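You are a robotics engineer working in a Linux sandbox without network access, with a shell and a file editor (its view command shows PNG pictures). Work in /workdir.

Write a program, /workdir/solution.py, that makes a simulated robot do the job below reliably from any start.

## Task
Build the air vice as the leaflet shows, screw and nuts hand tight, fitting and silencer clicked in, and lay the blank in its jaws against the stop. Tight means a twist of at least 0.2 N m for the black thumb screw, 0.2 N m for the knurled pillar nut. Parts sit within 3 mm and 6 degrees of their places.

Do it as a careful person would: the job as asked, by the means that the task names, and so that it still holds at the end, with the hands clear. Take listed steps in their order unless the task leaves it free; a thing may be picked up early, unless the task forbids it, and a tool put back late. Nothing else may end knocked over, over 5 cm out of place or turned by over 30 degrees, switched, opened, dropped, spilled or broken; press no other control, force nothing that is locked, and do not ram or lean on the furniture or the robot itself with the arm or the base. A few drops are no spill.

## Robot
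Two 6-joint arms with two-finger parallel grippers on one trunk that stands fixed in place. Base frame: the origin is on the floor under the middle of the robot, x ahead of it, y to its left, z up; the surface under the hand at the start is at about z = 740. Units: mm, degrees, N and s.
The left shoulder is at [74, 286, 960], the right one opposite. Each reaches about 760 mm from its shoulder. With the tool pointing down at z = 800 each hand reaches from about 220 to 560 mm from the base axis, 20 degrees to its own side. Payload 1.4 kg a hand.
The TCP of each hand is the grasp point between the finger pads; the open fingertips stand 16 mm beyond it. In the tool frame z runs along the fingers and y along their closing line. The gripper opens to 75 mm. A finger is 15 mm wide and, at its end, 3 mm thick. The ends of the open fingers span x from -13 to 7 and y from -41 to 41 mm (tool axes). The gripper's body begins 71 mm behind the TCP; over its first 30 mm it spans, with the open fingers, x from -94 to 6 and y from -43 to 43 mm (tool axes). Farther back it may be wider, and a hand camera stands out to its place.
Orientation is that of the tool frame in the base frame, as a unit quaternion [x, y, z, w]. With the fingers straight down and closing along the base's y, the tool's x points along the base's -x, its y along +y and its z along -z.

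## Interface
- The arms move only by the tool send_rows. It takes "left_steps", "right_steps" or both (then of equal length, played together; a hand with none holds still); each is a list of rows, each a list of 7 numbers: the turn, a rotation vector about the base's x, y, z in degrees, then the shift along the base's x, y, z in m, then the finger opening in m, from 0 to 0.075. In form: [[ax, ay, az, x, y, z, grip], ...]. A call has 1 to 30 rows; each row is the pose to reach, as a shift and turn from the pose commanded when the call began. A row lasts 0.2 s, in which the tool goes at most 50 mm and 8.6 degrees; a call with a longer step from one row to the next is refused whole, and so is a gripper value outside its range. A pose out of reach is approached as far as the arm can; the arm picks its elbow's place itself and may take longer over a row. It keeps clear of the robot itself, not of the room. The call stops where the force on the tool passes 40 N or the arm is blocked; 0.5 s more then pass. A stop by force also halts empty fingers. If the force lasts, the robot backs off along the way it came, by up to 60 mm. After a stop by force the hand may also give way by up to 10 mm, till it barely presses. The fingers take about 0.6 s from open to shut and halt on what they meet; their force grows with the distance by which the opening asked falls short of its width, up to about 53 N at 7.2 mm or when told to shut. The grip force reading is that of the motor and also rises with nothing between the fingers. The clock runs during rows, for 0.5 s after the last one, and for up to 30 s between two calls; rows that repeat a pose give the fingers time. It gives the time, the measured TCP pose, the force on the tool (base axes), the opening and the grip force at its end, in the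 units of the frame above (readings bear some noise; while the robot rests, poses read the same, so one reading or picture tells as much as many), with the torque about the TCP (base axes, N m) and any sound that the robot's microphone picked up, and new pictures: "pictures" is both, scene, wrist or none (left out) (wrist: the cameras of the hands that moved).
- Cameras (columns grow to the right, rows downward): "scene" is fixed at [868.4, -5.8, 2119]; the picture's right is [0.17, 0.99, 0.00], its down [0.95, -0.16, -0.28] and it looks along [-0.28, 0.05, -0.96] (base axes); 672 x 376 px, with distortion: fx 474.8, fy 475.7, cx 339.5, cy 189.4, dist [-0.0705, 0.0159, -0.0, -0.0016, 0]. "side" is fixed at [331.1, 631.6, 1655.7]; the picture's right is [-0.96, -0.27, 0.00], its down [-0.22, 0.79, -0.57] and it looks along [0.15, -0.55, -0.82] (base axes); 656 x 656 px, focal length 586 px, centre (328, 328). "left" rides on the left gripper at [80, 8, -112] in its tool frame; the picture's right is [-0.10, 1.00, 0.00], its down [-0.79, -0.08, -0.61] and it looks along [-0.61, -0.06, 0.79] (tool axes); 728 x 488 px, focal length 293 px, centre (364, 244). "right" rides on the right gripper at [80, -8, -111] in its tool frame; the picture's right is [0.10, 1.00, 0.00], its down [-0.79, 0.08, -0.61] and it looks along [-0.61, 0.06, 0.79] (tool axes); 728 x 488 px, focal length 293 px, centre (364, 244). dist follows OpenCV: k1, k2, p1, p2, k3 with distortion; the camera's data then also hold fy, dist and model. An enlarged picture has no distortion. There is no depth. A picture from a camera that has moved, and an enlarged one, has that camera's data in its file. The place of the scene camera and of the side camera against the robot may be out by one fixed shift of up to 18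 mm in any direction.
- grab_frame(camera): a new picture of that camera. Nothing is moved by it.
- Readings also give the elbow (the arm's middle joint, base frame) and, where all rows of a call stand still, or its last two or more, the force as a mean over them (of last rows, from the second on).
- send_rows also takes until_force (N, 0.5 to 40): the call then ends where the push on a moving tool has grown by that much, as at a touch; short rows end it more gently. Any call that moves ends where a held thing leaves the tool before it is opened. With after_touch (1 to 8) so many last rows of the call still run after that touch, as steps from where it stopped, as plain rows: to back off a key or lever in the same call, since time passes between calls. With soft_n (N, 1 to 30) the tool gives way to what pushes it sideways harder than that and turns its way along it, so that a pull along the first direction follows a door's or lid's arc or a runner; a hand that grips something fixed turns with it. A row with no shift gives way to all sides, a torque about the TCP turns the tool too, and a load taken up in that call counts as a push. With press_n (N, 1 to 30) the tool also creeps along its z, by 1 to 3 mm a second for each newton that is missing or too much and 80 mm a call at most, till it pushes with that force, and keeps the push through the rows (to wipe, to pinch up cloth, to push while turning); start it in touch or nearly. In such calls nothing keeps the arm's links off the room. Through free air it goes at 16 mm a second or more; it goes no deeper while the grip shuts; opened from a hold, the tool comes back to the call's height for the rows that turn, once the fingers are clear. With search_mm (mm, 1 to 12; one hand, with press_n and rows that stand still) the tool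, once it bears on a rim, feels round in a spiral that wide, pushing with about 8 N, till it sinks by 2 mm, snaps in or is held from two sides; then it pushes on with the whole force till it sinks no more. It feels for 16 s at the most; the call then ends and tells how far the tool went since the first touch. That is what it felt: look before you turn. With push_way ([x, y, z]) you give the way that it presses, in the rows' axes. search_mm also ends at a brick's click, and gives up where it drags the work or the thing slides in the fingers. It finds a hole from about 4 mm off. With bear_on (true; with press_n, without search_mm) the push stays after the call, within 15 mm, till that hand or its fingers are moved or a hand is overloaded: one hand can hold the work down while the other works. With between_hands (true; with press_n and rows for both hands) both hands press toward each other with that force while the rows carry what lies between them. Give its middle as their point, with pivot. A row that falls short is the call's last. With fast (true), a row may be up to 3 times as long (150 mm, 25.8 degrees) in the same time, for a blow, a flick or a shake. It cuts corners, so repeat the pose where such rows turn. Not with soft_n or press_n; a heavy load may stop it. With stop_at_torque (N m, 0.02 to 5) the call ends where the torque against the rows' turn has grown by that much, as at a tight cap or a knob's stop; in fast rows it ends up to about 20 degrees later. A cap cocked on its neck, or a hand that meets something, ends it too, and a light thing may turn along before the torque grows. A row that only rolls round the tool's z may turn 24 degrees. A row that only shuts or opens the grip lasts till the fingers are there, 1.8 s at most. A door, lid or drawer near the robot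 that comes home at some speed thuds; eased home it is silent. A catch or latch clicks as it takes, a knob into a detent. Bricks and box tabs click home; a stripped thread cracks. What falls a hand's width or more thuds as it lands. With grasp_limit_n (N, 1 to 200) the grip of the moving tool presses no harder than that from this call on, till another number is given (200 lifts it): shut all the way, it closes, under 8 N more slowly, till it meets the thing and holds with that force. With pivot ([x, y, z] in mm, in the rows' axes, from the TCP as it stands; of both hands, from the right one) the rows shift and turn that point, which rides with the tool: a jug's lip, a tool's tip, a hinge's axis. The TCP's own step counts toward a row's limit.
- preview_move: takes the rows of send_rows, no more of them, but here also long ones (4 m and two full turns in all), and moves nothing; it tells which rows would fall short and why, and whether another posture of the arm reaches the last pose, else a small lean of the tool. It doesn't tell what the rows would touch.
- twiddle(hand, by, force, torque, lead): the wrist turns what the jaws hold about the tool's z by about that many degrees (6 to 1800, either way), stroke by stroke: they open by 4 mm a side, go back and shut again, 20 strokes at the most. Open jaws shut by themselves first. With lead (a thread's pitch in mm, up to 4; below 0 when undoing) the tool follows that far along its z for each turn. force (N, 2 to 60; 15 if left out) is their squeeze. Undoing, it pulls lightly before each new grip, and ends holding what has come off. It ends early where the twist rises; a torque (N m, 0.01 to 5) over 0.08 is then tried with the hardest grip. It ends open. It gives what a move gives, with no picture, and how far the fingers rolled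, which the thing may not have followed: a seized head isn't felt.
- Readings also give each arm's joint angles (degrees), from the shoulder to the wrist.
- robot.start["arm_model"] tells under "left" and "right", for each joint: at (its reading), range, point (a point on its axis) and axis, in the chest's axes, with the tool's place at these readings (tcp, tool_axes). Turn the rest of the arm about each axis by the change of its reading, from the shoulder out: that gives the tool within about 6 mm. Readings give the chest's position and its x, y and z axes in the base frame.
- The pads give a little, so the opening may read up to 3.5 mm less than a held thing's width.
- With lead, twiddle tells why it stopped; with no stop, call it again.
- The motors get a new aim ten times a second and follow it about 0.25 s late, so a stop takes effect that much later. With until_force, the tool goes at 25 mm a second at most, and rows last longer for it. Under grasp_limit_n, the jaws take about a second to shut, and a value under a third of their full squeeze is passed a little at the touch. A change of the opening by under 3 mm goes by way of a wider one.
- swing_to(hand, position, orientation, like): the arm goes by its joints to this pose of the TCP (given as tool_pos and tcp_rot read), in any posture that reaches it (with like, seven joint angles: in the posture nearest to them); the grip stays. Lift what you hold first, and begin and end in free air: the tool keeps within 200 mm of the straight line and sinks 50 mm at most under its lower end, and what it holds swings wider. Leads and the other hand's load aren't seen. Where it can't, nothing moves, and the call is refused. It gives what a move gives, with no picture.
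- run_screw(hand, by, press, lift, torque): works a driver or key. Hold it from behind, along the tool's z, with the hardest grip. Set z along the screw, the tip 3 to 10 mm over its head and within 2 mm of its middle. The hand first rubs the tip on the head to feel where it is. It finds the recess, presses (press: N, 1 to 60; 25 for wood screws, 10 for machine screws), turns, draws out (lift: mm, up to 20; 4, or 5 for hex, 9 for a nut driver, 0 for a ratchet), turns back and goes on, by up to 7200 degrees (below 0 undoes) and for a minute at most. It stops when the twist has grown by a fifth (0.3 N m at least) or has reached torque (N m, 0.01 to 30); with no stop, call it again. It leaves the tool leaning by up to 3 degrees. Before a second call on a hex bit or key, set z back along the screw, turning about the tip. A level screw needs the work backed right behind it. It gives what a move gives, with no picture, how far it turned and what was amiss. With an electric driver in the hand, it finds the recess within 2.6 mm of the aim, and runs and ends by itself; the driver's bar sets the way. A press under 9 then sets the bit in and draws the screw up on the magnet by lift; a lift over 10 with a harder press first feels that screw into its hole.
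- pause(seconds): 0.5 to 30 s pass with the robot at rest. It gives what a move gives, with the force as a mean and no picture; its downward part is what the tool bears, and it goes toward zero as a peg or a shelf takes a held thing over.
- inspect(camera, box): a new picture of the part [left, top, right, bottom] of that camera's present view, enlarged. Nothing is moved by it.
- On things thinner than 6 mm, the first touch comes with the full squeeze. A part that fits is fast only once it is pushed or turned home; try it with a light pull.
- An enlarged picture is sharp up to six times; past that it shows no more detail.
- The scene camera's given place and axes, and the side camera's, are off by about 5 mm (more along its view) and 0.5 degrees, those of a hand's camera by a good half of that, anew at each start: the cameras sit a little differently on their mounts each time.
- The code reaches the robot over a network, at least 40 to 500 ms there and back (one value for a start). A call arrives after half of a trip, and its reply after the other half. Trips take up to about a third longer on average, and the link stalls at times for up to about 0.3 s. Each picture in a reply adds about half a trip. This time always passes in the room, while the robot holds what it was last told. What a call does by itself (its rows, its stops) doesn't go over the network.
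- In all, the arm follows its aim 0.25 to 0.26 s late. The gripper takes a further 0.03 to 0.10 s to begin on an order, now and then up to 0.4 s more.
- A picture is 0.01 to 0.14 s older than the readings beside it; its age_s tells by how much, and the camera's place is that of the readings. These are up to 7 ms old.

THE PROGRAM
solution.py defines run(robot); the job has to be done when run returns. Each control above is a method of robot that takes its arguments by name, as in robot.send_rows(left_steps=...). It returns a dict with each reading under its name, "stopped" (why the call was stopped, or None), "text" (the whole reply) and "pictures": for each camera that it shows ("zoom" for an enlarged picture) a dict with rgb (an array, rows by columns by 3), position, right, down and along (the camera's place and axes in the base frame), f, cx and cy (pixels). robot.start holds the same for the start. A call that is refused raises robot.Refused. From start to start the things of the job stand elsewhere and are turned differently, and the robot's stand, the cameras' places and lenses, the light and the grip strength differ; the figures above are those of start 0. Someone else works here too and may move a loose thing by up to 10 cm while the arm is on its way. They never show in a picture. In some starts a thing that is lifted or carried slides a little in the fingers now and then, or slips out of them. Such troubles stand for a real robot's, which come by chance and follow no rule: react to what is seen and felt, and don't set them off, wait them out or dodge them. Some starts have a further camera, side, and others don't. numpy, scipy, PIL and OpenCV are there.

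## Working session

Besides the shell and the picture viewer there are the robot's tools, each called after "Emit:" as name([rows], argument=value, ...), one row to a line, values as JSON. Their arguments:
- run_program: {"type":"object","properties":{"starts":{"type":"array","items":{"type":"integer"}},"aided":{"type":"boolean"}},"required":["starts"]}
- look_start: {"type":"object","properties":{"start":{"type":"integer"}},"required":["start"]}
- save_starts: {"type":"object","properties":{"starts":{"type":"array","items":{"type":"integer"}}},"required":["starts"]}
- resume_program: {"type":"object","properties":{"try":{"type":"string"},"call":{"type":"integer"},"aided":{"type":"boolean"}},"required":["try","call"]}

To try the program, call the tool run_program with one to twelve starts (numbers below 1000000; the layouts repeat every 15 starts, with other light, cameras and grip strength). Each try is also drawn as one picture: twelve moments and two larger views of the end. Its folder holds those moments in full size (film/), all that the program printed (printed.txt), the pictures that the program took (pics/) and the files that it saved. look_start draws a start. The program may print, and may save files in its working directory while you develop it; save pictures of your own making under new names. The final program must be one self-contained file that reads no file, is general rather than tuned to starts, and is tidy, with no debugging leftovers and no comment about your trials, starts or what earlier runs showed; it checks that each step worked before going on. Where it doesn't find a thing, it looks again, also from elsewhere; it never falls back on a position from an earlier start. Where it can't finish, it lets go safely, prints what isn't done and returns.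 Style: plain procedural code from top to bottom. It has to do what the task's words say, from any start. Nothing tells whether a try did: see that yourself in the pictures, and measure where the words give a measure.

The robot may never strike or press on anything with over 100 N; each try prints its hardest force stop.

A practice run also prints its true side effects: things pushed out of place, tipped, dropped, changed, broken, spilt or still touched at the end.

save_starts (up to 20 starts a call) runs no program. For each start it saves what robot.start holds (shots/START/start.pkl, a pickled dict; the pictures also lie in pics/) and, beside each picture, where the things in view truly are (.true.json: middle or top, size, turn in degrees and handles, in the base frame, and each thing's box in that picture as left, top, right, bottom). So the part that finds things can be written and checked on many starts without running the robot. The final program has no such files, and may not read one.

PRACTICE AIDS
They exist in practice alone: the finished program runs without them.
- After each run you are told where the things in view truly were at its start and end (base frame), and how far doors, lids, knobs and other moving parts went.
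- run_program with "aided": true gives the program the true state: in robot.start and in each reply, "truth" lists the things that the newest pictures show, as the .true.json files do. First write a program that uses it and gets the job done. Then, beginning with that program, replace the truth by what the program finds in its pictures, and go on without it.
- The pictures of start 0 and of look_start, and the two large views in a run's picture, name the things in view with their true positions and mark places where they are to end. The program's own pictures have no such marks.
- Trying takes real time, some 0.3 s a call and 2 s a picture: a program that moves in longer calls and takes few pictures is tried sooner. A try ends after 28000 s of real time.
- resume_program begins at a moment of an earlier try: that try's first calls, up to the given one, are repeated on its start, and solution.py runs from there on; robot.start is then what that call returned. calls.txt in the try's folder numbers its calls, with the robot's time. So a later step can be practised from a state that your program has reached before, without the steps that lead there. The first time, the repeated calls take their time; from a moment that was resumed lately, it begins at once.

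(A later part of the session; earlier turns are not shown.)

```bash
cd /workdir; ls; ls dev; wc -l dev/s*.py
```

```text
__pycache__
bak
dev
devsol.py
fallback.py
mont.py
pics
runs
shots
solution.py
start0
v
B.pkl
B2.pkl
G
J.pkl
L
N.pkl
O.pkl
O2.pkl
R
S
TOPS.pkl
V.pkl
W0.pkl
W1.pkl
W10.pkl
W11.pkl
W2.pkl
W3.pkl
W4.pkl
W5.pkl
W6.pkl
W7.pkl
W8.pkl
W9.pkl
__pycache__
a.txt
b.txt
b1.py
b2.py
b3.py
b4.py
build.py
c1.py
c2.py
d1.py
d2.py
d3.py
d4.py
dims.json
ed.py
exp.py
f1.py
f2.py
f3.py
g1.py
g2.py
g3.py
i0.py
i1.py
i2.py
kin.py
lib.py
lint.py
m1.py
m2.py
m3.py
m4.py
o1.py
ortho.py
p1.py
plib.py
plot.py
pmodels.py
q1.py
q2.py
q3.py
q4.py
reach.py
s1_geom.py
s2_shapes.py
s3_vision.py
s4_arm.py
s5_find.py
s6_move.py
s7_look.py
s8_plan.py
s9_work.py
t.py
tl.py
tools.py
z1.py
z2.py
z3.py
   191 dev/s1_geom.py
    57 dev/s2_shapes.py
   250 dev/s3_vision.py
    84 dev/s4_arm.py
   227 dev/s5_find.py
   252 dev/s6_move.py
   305 dev/s7_look.py
   203 dev/s8_plan.py
   552 dev/s9_work.py
  2121 total
```

```bash
cd /workdir; cat dev/s9_work.py
```

```text
# ---------------------------------------------------------------- taking and putting

WEIGHTS = dict(fixed=2.0, slider=1.5, cylinder=3.0, blank=2.0, keeper=1.0, soft=0.6, screw=0.4, nut=0.4)  # N
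SWAYS = dict(screw=11, pin=3, dowel=3)  # degrees by which they may lean in the rack's holes
CLICKING, THREADED = ("silencer", "fitting"), ("screw", "nut")


def forget(world, thing):
    world.things[:] = [other for other in world.things if other is not thing]


def loose_parts(world):
    return [thing for thing in world.things if thing["kind"] in PINCHES and not thing.get("home")]


def set_grip(world, arm, *openings):
    drive(world, arm, [joint_angles(arm, arm.sent)[0]] * len(openings), np.array(openings, float))


def look_closely(world, arm, thing, stray=10, skew=12):
    """Corrects the hand's height and the place of a resting thing, which may be some mm and degrees off. Gives its motion."""
    kind, thing["suspect"] = thing["kind"], True
    height = (0.7 if kind in ROUND else 2) + 2 * stretch(arm.angles)
    for mm, turn, sway, tries, least in ((3.5, 2, 0.4, 12, 0.55), (stray, skew, SWAYS.get(kind, 0.4), 100, 0.6)):
        view, tip = hand_view(world, arm, around(thing, 3 * mm + 5)), sway if abs(thing["T"][2, 2]) > 0.9998 else 3 + turn / 2
        result = search([thing], [view], solids(world, thing), spread((mm, mm, height), (tip, tip, turn)), middle(thing), tries)
        trace("closely", kind, result["support"], result["count"], pose_twist(result["X"], middle(thing)) * DEG)
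        trace_view("closely", view, moved([thing], result["X"]), solids(world, thing))
        if result["support"] > least:
            level = pose(p=-UP * pose_twist(result["X"], middle(thing))[2])
            arm.local, thing["T"] = level @ arm.local, level @ result["X"] @ thing["T"]
            return level @ result["X"]
    raise Trouble("the %s is not where it was" % kind)


def pick_up(world, pick):
    """Takes a thing up. Tells whether it has, or has found it so far off that the grasp must be chosen anew."""
    arm, thing, points = pick.arm, pick.thing, hand_points(pick.width, pick.opening)
    use(world, arm)
    arm.failures.append(pick.T)
    height = np.clip(lift_needed(widened(height_map(world), 12), pick.T, points[points[:, 2] > 10]), 5, 35) + 12
    travel(world, arm, shifted(pick.T, (height + 20) * UP), OPEN)
    goal = look_closely(world, arm, thing) @ pick.T
    if np.linalg.norm((goal - pick.T) * (60, 60, 60, 1)) > 16:
        arm.failures.pop()
        return False
    rolls = thing["kind"] in ROUND and abs(thing["T"][2, 2]) < 0.5
    goal = shifted(goal, UP * (np.clip(lift_needed(height_map(world, thing) + 1.5, goal, points), 0, 4) - 2 * rolls))
    down = reaching(arm, [shifted(goal, UP * z) for z in np.arange(height, 12, -7)])
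    alight(world, arm, goal, [*straight(arm, shifted(goal, UP * height), 20), *down], pick.opening, free=False)
    if (hand(arm) - goal)[2, 3] > 5:
        raise Trouble("the fingers have landed on something beside the %s" % thing["kind"])
    set_grip(world, arm, pick.width + 1, 0, 0)
    trace("gripped", arm.opening, pose_twist(inv(goal) @ hand(arm), PAD) * DEG)
    if arm.opening < pick.width - 4:
        set_grip(world, arm, pick.opening)
        raise Trouble("the fingers missed the %s" % thing["kind"])
    forget(world, thing)
    arm.held, thing["in_hand"] = thing, inv(hand(arm)) @ thing["T"]
    thing["in_hand"][1, 3] = (inv(goal) @ thing["T"])[1, 3]
    if pick.rough and arm.opening < pick.width + 3:
        square = nearest_alike(thing["kind"], inv(pick.G), thing["in_hand"]) @ inv(thing["in_hand"])
        thing["in_hand"] = about(square[:3, :3], PAD) @ thing["in_hand"]
    arm.load = np.r_[UP * WEIGHTS.get(thing["kind"], 0.2), 0, 0, 0]
    glide(world, arm, shifted(hand(arm), 20 * UP), 7)
    arm.failures.pop()
    return True


def sight_held(world, arm, target):
    """Measures how the held thing sits in the hand, and both against the vice if it is to go there."""
    thing, others = arm.held, solids(world, arm.held)
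    views = [hand_view(world, arm, np.vstack([around(thing, 8), apply(target.T, UP * target.entry)]))]
    if target.final:
        before = world.base["T"]
        views.append(find_vice(world, arm, views[0]))
        target.T = world.base["T"] @ inv(before) @ target.T
        others = solids(world, thing)
    elif target.entry:
        rack = of_kind(world.things, "rack")
        result = search(rack, [hand_view(world, arm), views[0]], solids(world, *rack), spread((3, 3, 1), (0.3, 0.3, 0.7)), target.T[:3, 3], 6)
        trace("rack", result["support"], result["count"], pose_twist(result["X"], target.T[:3, 3]) * DEG)
        if result["support"] > 0.5:
            arm.local = inv(result["X"]) @ arm.local
            views[0]["T"], others = hand(arm) @ arm.camera, solids(world, thing)
    T = hand(arm)
    for mm, degrees, tries in (((2.5, 0.8, 2.5), (1.5, 4, 1.5), 12), ((5, 3, 5), (10, 18, 20), 150)):
        result = search([thing], views, others, spread(mm, degrees, T[:3, :3]), apply(T, PAD), tries)
        trace("held", thing["kind"], result["support"], result["count"], pose_twist(inv(T) @ result["X"] @ T, PAD) * DEG)
        for view in views:
            trace_view("held", view, moved([thing], result["X"]) + vice(world), hand_shapes(arm))
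        if result["support"] > (0.62 if tries < 100 else 0.53):
            thing["T"] = result["X"] @ thing["T"]
            thing.update(in_hand=inv(T) @ thing["T"], suspect=False)
            return
    raise Trouble("the %s is not to be seen in the hand" % thing["kind"])


def hand_for(arm, T):
    """The tool pose that puts the held thing at T."""
    return T @ inv(arm.held["in_hand"])


def nearest_alike(kind, T, near):
    """Of the poses that look like T, the one nearest to another."""
    if kind in ROUND:
        T = min((T @ S for S in symmetries(kind)[::36]), key=lambda A: -A[:3, 2] @ near[:3, 2])
        return pose(turn_onto(near[:3, 2], T[:3, 2]) @ near[:3, :3], T[:3, 3])
    return max(T @ symmetries(kind), key=lambda A: np.trace(A[:3, :3].T @ near[:3, :3]))


def choose_site(world, arm, sites, width):
    """The best site for the held thing, turned to the best of its symmetries."""
    kind, maps, best = arm.held["kind"], clearance_maps(world, None), None
    for final in (True, False):
        some = [s for s in sites if s.final == final]
        if some:
            alike = np.array([s.T for s in some])[:, None] @ symmetries(kind)
            costs, levels = pose_costs(arm, maps, hand_for(arm, alike), width, some[0].give + 2)
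            costs = costs * (1 + final) + [[s.cost] for s in some]
            i = np.unravel_index(costs.argmin(), costs.shape)
            if best is None or costs[i] < best.cost:
                best = SimpleNamespace(**dict(vars(some[i[0]]), T=alike[i], cost=costs[i], gap=CLEARANCES[levels[i]][0]))
    trace("site", best.final, best.cost, best.T[:3, 3].round(), "gap", best.gap)
    return best


def height_over(arm, goal):
    """How far the tool truly is above goal."""
    return (hand(arm) - goal)[2, 3] + FLEX * max(arm.force[2] + arm.load[2], 0)


def bear_down(world, arm, goal, push, rock=0.0):
    """Goes down toward goal with a push (N), rocking the held thing by some degrees."""
    drop, foot = (hand(arm) - goal)[2, 3], apply(goal, arm.held["in_hand"][:3, 3] if arm.held else PAD)
    shares = np.linspace(0, 1, 13 if rock else int(abs(drop) / 4) + 3)[1:]
    swings = np.radians(rock) * np.sin(np.pi * shares) * np.array([np.cos(12 * shares), np.sin(12 * shares), 0 * shares])
    poses = [shifted(about(rot(swing), foot) @ goal, UP * drop * (1 - share) ** 2) for share, swing in zip(shares, swings.T)]
    path = reaching(arm, poses)
    end = at_rest(arm, path[-1]) + strain(arm, path[-1], np.r_[-push * UP, 0, 0, 0])
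    with contextlib.suppress(Blocked):
        drive(world, arm, along(arm, path, push) + [end])
    trace("  bear", push, rock, (hand(arm) - goal)[:3, 3].round(1), arm.force)


def lower(world, arm, goal, entry):
    """Lowers the held thing from the mouth of its seat, `entry` above goal. Gives how far above goal it ends."""
    height, stalls = height_over(arm, goal), 0
    while height > 1 and not world.clicked and stalls < (1 if height > entry - 1 else 3):
        stride = 5 if height > entry - 3 or stalls else 14
        bear_down(world, arm, shifted(goal, UP * max(height - stride, -1)), 1 + 2 * stalls, 1.5 * stalls)
        before, height = height, height_over(arm, goal)
        stalls = 0 if height < before - 2 else stalls + 1
        trace("  height", height, "of", entry)
    return height


def let_go(world, arm, opening):
    """Takes the strain off the held thing, unless that might unclip it, opens the fingers and draws the hand up."""
    thing, T = arm.held, hand(arm)
    T = shifted(T, UP * height_over(arm, T))
    angles = readings_for(arm, T)[0]
    laden = at_rest(arm, angles)
    arm.held, arm.load, thing["T"] = None, np.zeros(6), T @ thing["in_hand"]
    world.things.append(thing)
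    if world.clicked:
        set_grip(world, arm, opening, opening)
    else:
        drive(world, arm, [laden] + [at_rest(arm, angles)] * 3, np.array([0, 0, opening, opening]))
    glide(world, arm, shifted(T, UP * 40), 9)


def in_plain_view(world, arm, T):
    """The tool pose T, raised until nothing hides the held thing from the hand's camera."""
    for raised in (shifted(T, UP * rise) for rise in range(0, 33, 8)):
        corners = apply(raised @ arm.held["in_hand"], SHAPES[arm.held["kind"]]["corners"])
        if hidden(corners - 2 * UP, (raised @ arm.camera)[:3, 3], world.things).mean() < 0.15:
            break
    return raised


def put_down(world, arm, target, width):
    """Sets the held thing in its site, feeling for it in a widening spiral, and lets go."""
    thing, opening = arm.held, min(width + 2 * target.gap, OPEN)
    against, clicks = world.base["T"][:3, :3] @ target.against, target.final and thing["kind"] in CLICKING
    drift, world.clicked = np.zeros(3), False
    for attempt in range(20):
        hover = in_plain_view(world, arm, shifted(hand_for(arm, target.T), UP * (target.entry + 10) - against * 6))
        if attempt == 0:
            travel(world, arm, hover)
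        elif attempt % 4 == 0:
            alight(world, arm, hover, straight(arm, shifted(hover, against * 6), 8))
        if attempt % 4 == 0:
            sight_held(world, arm, target)
            target.T = nearest_alike(thing["kind"], target.T, thing["T"])
        goal = hand_for(arm, target.T)
        early = 0 if clicks else max(lift_needed(widened(height_map(world), 2) + 1.5, goal, hand_points(width, opening)), 0)
        goal = shifted(goal, rz(137.5 * attempt)[:, 0] * 0.45 * np.sqrt(attempt) + UP * early + against * 1.5)
        entry = max(target.entry - early, 0)
        out = straight(arm, shifted(goal, UP * entry), 8) if height_over(arm, goal) < entry - 4 else ()
        alight(world, arm, shifted(goal, UP * (entry - 2) - drift), out, free=False, start=UP * 10 - against * 4)
        drift += 0.4 * ((np.diag([1, 1, 0]) - np.outer(against, against)) @ (hand(arm) - goal)[:3, 3]).clip(-2, 2)
        trace("peck", attempt, (inv(world.base["T"]) @ (hand(arm) @ thing["in_hand"] - target.T))[:3, 3].round(1), "early", early)
        if entry < 3 or lower(world, arm, goal, entry) < min(3.5, entry - 2.5) or world.clicked:
            break
    else:
        raise Trouble("the %s does not go into its place" % thing["kind"])
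    if not target.entry and height_over(arm, goal) < -1:
        bear_down(world, arm, shifted(goal, -5 * UP), 0)
    for push in (4, 8, 12) if clicks else ():
        if not world.clicked:
            bear_down(world, arm, goal, push, 1)
    let_go(world, arm, opening)
    thing["T"] = settled(thing["kind"], target.T) if thing["kind"] in ROUND and not target.entry else target.T


def clear_way(world, thing):
    """Puts aside the loose parts that stand between a far thing and the nearer shoulder."""
    shoulder = min((arm.shoulder for arm in world.arms), key=lambda shoulder: np.linalg.norm(shoulder - middle(thing)))
    way = unit((shoulder - middle(thing)) * (1, 1, 0))

    def in_way(point, margin):
        return 0 < (point - middle(thing)) @ way < 200 + margin and abs(np.cross(point - middle(thing), way)[2]) < 60 + margin

    for other in sorted(loose_parts(world), key=lambda other: np.linalg.norm(shoulder - middle(other))):
        if other is not thing and in_way(middle(other), SHAPES[other["kind"]]["radius"]):
            sites = [s for s in stopovers(world, other, False) if not in_way(s.T[:3, 3], SHAPES[other["kind"]]["radius"] + 30)]
            if sites:
                pick = plan(world, other, min(sites, key=lambda s: abs(np.linalg.norm(shoulder - s.T[:3, 3]) - 450)))
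                if pick.total < NEVER and pick_up(world, pick):
                    put_down(world, pick.arm, choose_site(world, pick.arm, sites, pick.width), pick.width)


def nudges(world, thing, maps):
    """The free shifts of a thing square to its sides, each with how hard the thing is to pinch afterwards."""
    corners, centre = apply(thing["T"], SHAPES[thing["kind"]]["corners"]), middle(thing)
    blocked = (maps[3] > corners[:, 2].min() + 4) | (footprint(world.table) == 0)
    turn = cv2.minAreaRect(np.float32(corners[:, :2]))[2]
    moves = [rz(turn + way)[:, 0] * length for way in range(0, 360, 90) for length in (12, 25, 45)]
    moves = [move for move in moves if not (blocked & footprint(np.vstack([corners + unit(move) * 8, corners + move]))).any()]
    if not moves:
        return []
    ends = [shifted(about(rz(skew), centre) @ thing["T"], move) for move in moves for skew in (0, -20, 20, 40)]
    later = grasp_costs(world, maps, thing["kind"], ends, grasps(thing["kind"]), 4.0).min((0, 2)).reshape(-1, 4) + (0, 4, 4, 8)
    return [(move, min(*costs, 15) + min(np.linalg.norm(centre + move - arm.shoulder) for arm in world.arms) / 2)
            for costs, move in zip(later, moves)]


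def best_nudge(world, thing):
    """The cost, the arm, the tool pose beside a thing and the shift from there that push it to an easier place."""
    maps, beside = clearance_maps(world, thing), clearance_maps(world, None)
    corners, centre, choices = apply(thing["T"], SHAPES[thing["kind"]]["corners"]), middle(thing), []
    foot, top = corners[:, 2].min(), corners[:, 2].max()
    for (move, later), arm in itertools.product(nudges(world, thing, maps), world.arms):
        turns = np.array([rz(bearing(arm, centre) + turn) @ ry(-tilt) @ DOWN @ rz(roll)
                          for turn in range(-30, 31, 15) for tilt in (20, 35, *range(45, 71, 5)) for roll in range(-90, 91, 15)])
        tips = np.array([pose(R, UP * (np.abs(R[2, :2]) @ (6, 2.7)) - R @ (0, 0, 16)) for R in turns])
        for z, gap in itertools.product({foot + 2, top - 8, top - 4}, (9, 15, 22)):
            start = centre - unit(move) * (gap + ((centre - corners) @ unit(move)).max())
            poses, shift = pose(p=(*start[:2], z)) @ tips, move + unit(move) * gap
< truncated lines 263-265 >
... + 10 / (top - z), arm, poses[costs.argmin()], shift))
    return min(choices, key=lambda choice: choice[0], default=(NEVER, None, None, None))


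def nudge(world, thing):
    """Pushes a thing that can't be pinched where it lies to a better place, with shut fingers. Tells whether it can."""
    clear_way(world, thing)
    cost, arm, T, shift = best_nudge(world, thing)
    if cost >= NEVER:
        return False
    trace("nudge", thing["kind"], arm.name, cost - np.linalg.norm(middle(thing) - arm.shoulder) / 2, shift.round(), readings_for(arm, T)[0].round(), 180 - lean(T), (apply(T, (0, 0, 16)) - middle(thing)).round())
    use(world, arm)
    travel(world, arm, shifted(T, UP * (np.ptp(around(thing, 0)[:, 2]) + 20)), 0)
    T = look_closely(world, arm, thing) @ T
    descend(world, arm, T)
    path = straight(arm, shifted(T, shift), 6)
    drive(world, arm, along(arm, [arm.angles, *path, path[-1]], 2.5))
    trace("nudged", (hand(arm) - T)[:3, 3], arm.force)
    thing["T"] = shifted(thing["T"], (hand(arm) - T)[:3, 3] * (0.7, 0.7, 0))
    drive(world, arm, [at_rest(arm, arm.angles)])
    glide(world, arm, shifted(hand(arm), UP * 50), 8)
    look_closely(world, arm, thing, 14, 25)
    return True


# ---------------------------------------------------------------- screwing

THREAD, PITCH = 7.5, 1.25
TIGHT = 0.4  # N m; it leaves room for the joints' friction in the reading


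def best_stroke(world, thing):
    """The arm, the tool poses and the opening of the longest easy stroke about the thing's head, clockwise."""
    point, _, width, _, _ = PINCHES[thing["kind"]][0]
    maps, head, best = clearance_maps(world, thing), apply(thing["T"], point), None
    body = np.array([point for point in hand_points(width, width + 18) if point[2] < -40])
    for arm, tilt in itertools.product(world.arms, range(0, 56, 5)):
        turns = [rz(bearing(arm, head) + turn) @ ry(-tilt) @ DOWN for turn in range(110, -111, -5)]
        poses = np.array([pose(R, head - R @ PAD * 0.6) for R in turns])
        costs, levels = pose_costs(arm, maps, poses, width, 2.0)
        costs += np.maximum(lift_needed(maps[-1], poses, body) + 10, 0) / 2
        for limit in (0.8, 1.5, 3, 6, 15):
            for first, last in np.flatnonzero(np.diff(np.r_[0, costs < limit, 0])).reshape(-1, 2):
                merit = (last - first - 1) / (limit + 4) / (1 + tilt / 60)
                if best is None or merit > best[0]:
                    best = merit, arm, poses[first:last], width + 2 * CLEARANCES[levels[first:last].min()][0]
    return best[1:]


def stroke(world, arm, poses, first, last, grip, push=0.0):
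    """Goes through the poses from one index to another, which need not be whole. Gives the last readings aimed at."""
    steps = first + np.r_[eased(abs(last - first) / 3.2)[1:], 1] * (last - first)
    path = np.transpose([np.interp(steps, range(len(poses)), joint) for joint in reaching(arm, poses).T])
    drive(world, arm, along(arm, path, push), grip)
    return path[-1]


def run_down(world, arm, poses, length, width):
    """Turns a free head through a stroke with a light grip. Tells whether it has turned freely to the end."""
    try:
        aim = stroke(world, arm, poses, 0, length, width - 2.5, 1.5)
    except Trouble:
        return False
    trace("  turned", length * 5, arm.opening, (hand(arm) - hand(arm, aim))[:3, 3].round(1), arm.moment[2], arm.force)
    return arm.moment[2] < 0.18 and np.linalg.norm((hand(arm) - hand(arm, aim))[:3, 3]) < 8


def twist_tight(world, arm, poses, at):
    """Turns a head on with a firm grip, in steps that shorten as the torque grows. Gives their end, and whether it is tight."""
    torques, astray, last = [0, 0], False, min(at + 24, len(poses) - 1)
    set_grip(world, arm, 0, 0)
    while at < last and not astray and np.mean(torques[-2:]) < TIGHT:
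        step = min(np.clip((TIGHT + 0.05 - torques[-1]) / 0.14, 0.5, 3), last - at)
        aim = stroke(world, arm, poses, at, at + step, 0)
        at, astray = at + step, np.linalg.norm((hand(arm) - hand(arm, aim))[:3, 3]) > 8
        torques.append(min(arm.moment[2], TIGHT + 0.1))
        trace("    twist", step * 5, arm.moment[2], (hand(arm) - hand(arm, aim))[:3, 3].round(1))
    return at, np.mean(torques[-2:]) >= TIGHT


def tighten(world, thing, seated):
    """Runs a screw or nut down its thread to the height `seated` with a light grip, and twists it tight with a firm one."""
    width, left = PINCHES[thing["kind"]][0][2], max(thing.setdefault("left", THREAD), 0)
    thing["T"] = pose(p=(*thing["T"][:2, 3], seated))
    arm, poses, opening = best_stroke(world, thing)
    trace("stroke", arm.name, len(poses) * 5 - 5, "tilt", 180 - lean(poses[0]), opening, left)
    poses, thing["T"] = inv(thing["T"]) @ poses, shifted(thing["T"], UP * left)
    use(world, arm)
    at, last, advance = len(poses) // 2, len(poses) - 1, PITCH * 5 / 360
    free, tight, hitches = True, False, 0
    travel(world, arm, shifted(thing["T"] @ poses[at], UP * 30), opening)
    find_vice(world, arm)
    descend(world, arm, thing["T"] @ poses[at])
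    while not tight and left > -THREAD and hitches < 5:
        first = 0 if free and left > 0.3 else max(last / 2 - 12, 0)
        note_miss(arm, stroke(world, arm, thing["T"] @ poses, at, first, opening))
        if free and left > 0.3:
            at = min(last, (left - 0.2) / advance)
            free = run_down(world, arm, thing["T"] @ poses, at, width)
        else:
            (at, tight), free = twist_tight(world, arm, thing["T"] @ poses, first), arm.moment[2] < 0.15
        if not free or arm.grip == 0:
            set_grip(world, arm, opening, opening)
            at = np.linalg.norm((thing["T"] @ poses - hand(arm))[:, :3, :3], axis=(1, 2)).argmin()
        thing["left"] = left = left - (at - first) * advance
        thing["T"][2, 3], hitches = seated + max(left, 0), hitches + (not free or at < first + 4)
        trace("  left", left, free)
    glide(world, arm, shifted(hand(arm), UP * 40), 9, opening)
    if not tight:
        raise Trouble("the %s does not come tight" % thing["kind"])
    return arm


# ---------------------------------------------------------------- the job

NAMES = dict(dowel="dowel", fixed="fixed jaw", screw="thumb screw", slider="sliding jaw", keeper="keeper strip",
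             cylinder="air cylinder", nut="pillar nut", soft="soft jaw", guard="rod guard", silencer="silencer",
             fitting="fitting", pin="stop pin", blank="blank")
# How far the parts that nothing centres may be from their places, along the base's axes.
PLAY = dict(slider=(1.0, 1.6), guard=(2.0, 1.8), blank=(2.0, 1.5))


def find_group(world, group):
    """Finds the vice or the rack anew in the view from above. Tells whether it is found."""
    for mm, turn in [(4, 0)] + [(45, turn) for turn in sorted(range(-60, 61, 2), key=abs)]:
        centre, prior = middle(group[0]), spread((mm, mm, 0.01), (0.01, 0.01, 1))
        result = search(moved(group, about(rz(turn), centre)), [world.top], solids(world, *group), prior, centre, 4)
        if result["support"] > 0.55:
            trace("group", group[0]["kind"], result["support"], turn, pose_twist(result["X"], centre) * DEG)
            for thing in group:
                thing["T"] = result["X"] @ about(rz(turn), centre) @ thing["T"]
            return True
    return False


def look_again(world):
    """Clears the arms away and finds the vice, the rack and the loose things anew."""
    for arm in world.arms:
        park(world, arm)
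    world.top = overview(world, "scene", world.area, 4)
    if not find_group(world, vice(world)):
        raise Trouble("the vice is not to be found")
    for rack in of_kind(world.things, "rack"):
        find_group(world, [rack])
    for thing in [thing for thing in world.things if thing["kind"] in KINDS and not thing.get("home")]:
        result = fit([thing], [world.top], solids(world, thing), spread((2, 2, 0.3), (0.3, 0.3, 2)), middle(thing), 4)
        if result["support"] > 0.65:
            thing["T"] = result["X"] @ thing["T"]
        else:
            trace("gone", thing["kind"], result["support"], middle(thing).round())
            forget(world, thing)
    find_parts(world)
    trace_view("again", world.top, world.things)
    for thing in [thing for thing in world.things if thing.get("suspect")]:
        forget(world, thing)
        if not examine(world, middle(thing), missing(world)):
            world.ghosts.append(thing)
            find_parts(world)
    seek(world)


def sits_home(world, arms, thing, place):
    """Looks whether the thing sits at that place of the base, and notes where it is.

    It looks from where the given arms are, and from two other sides before it says no.
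    """
    kind, seen = thing["kind"], False
    allowed, thing["home"] = np.array(PLAY.get(kind, (1.6, 1.6))), "left" in thing
    for arm in itertools.chain(arms, viewpoints(world, middle(thing))):
        views = [hand_view(world, arm, around(thing, 15))]
        views.append(find_vice(world, arm, views[0]))
        base = world.base["T"]
        due = dict(thing, T=nearest_alike(kind, base @ place, thing["T"]))
        depths = np.outer(np.linspace(-0.015, 0.015, 7) * (kind in ROUND), middle(due) - views[0]["T"][:3, 3]) @ base[:3, :3]
        for mm, degrees, tries in ((np.r_[allowed * 0.6, 3], 1.5, 6), ((4, 4, 12), 8, 80)):
            result = search([due], views, solids(world, thing), spread(mm, degrees, base[:3, :3]), middle(due), tries)
            off = pose_twist(inv(base) @ result["X"] @ base, apply(inv(base), middle(due)))
            turned = np.degrees(np.linalg.norm(off[3:5] if kind in ROUND else off[3:]))
            trace("HOME?", kind, result["support"], result["count"], off * DEG)
            trace_view("home", views[0], moved([due], result["X"]), solids(world, thing))
            if result["support"] > 0.58:
                thing["T"], seen = result["X"] @ due["T"], True
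                if turned < 4.5 and any((np.abs(miss[:2]) < allowed).all() and miss[2] < 1.5 for miss in off[:3] + depths):
                    thing.update(T=due["T"] if kind in ROUND else thing["T"], home=True, doubt=0.4, suspect=False)
                    return True
                break
    if not seen:
        forget(world, thing)
        raise Trouble("the %s is not to be seen at its place" % kind)
    return False


def free_hands(world):
    """Puts what the hands still hold on the table, in any pose if need be."""
    for arm in world.arms:
        if arm.held and arm.opening < 3:
            arm.held, arm.load = None, np.zeros(6)
        if arm.held:
            target = choose_site(world, arm, stopovers(world, arm.held, True), arm.opening)
            with contextlib.suppress(Trouble):
                if target.cost < NEVER:
                    put_down(world, arm, target, arm.opening)
        if arm.held:
            spot = min(free_spots(world, None, 45), key=lambda spot: abs(np.linalg.norm(spot - arm.shoulder) - 470))
            T = pose(rz(bearing(arm, spot)) @ ry(-10) @ DOWN, spot)
            lowest = min(apply(T @ arm.held["in_hand"], SHAPES[arm.held["kind"]]["corners"])[:, 2].min() - TABLE, -17)
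            travel(world, arm, shifted(T, UP * (10 - lowest)))
            bear_down(world, arm, shifted(T, -UP * lowest), 0)
            let_go(world, arm, OPEN)
        if arm.grip < arm.opening - 1:
            set_grip(world, arm, arm.opening + 8)


def bring(world, kind, place, things):
    """Takes one of these parts to its place, by way of others where need be. Gives the arm and the part."""
    for hop in range(10):
        goal = SimpleNamespace(**dict(vars(place), T=world.base["T"] @ place.T))
        pick = min((plan(world, thing, goal) for thing in things), key=lambda pick: pick.total)
        things = [pick.thing]
        far = kind not in ROUND and all(np.linalg.norm(middle(pick.thing) - arm.shoulder) > 670 for arm in world.arms)
        if (pick.total >= NEVER or far and pick.cost > 6 + hop) and nudge(world, pick.thing):
            continue
        if pick.total >= NEVER:
            raise Trouble("the %s is out of reach" % kind)
        if pick_up(world, pick):
            target = choose_site(world, pick.arm, pick.sites, pick.width)
            put_down(world, pick.arm, target, pick.width)
            if target.final:
                return pick.arm, pick.thing
    raise Trouble("no way is found to take the %s to its place" % kind)


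def set_part(world, kind, place):
    """Gets a part of that kind to sit at its place, unless one already does, and gives it."""
    due = dict(kind=kind, T=world.base["T"] @ place.T)
    there = [thing for thing in of_kind(world.things, kind) if np.linalg.norm((middle(thing) - middle(due))[:2]) < 20]
    arms, loose = [], of_kind(loose_parts(world), kind)
    if not there and not loose:
        there = [due]
        world.things.append(due)
    for _ in range(4):
        for thing in there:
            if thing.get("home") or sits_home(world, arms, thing, place.T) and (thing.get("clicked") or kind not in CLICKING):
                return thing
            thing["home"] = False
        arm, thing = bring(world, kind, place, there or loose)
        arms, there, thing["clicked"] = [arm], [thing], world.clicked
    raise Trouble("the %s does not sit right" % kind)


def fit_part(world, kind, place):
    """Does one step of the leaflet, going on from a new look where something goes wrong. Tells whether it is done."""
    seated = shifted(place.T, -UP * THREAD)
    for attempt in range(9):
        try:
            if attempt:
                free_hands(world)
                look_again(world)
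            thing = set_part(world, kind, place)
            if kind in THREADED:
                arm = tighten(world, thing, TABLE + seated[2, 3])
                if thing["left"] > 0.8 and not sits_home(world, [arm], thing, seated):
                    raise Trouble("the %s has come tight before it is down on its seat" % kind)
            trace("DONE", kind)
            return True
        except Trouble as trouble:
            trace("TROUBLE", trouble)
            print("While fitting the %s: %s." % (NAMES[kind], trouble))
    return False


def run(robot):
    world = SimpleNamespace(robot=robot, arms=[make_arm("left", 1), make_arm("right", -1)], things=[], ghosts=[],
                            barren=[], cameras={}, grasps={}, clicked=False)
    steps = list(STEPS)
    try:
        wake(world)
        while steps and fit_part(world, *steps[0]):
            del steps[0]
    except (Trouble, robot.Refused) as trouble:
        print("Stopped: %s." % trouble)
    try:
        free_hands(world)
        for arm in world.arms:
            park(world, arm)
    except (Trouble, robot.Refused) as trouble:
        print("The hands are not clear: %s." % trouble)
    print("Not done: " + ", ".join(NAMES[kind] for kind, _ in steps) if steps else "The vice is built and the blank is in its jaws.")
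```

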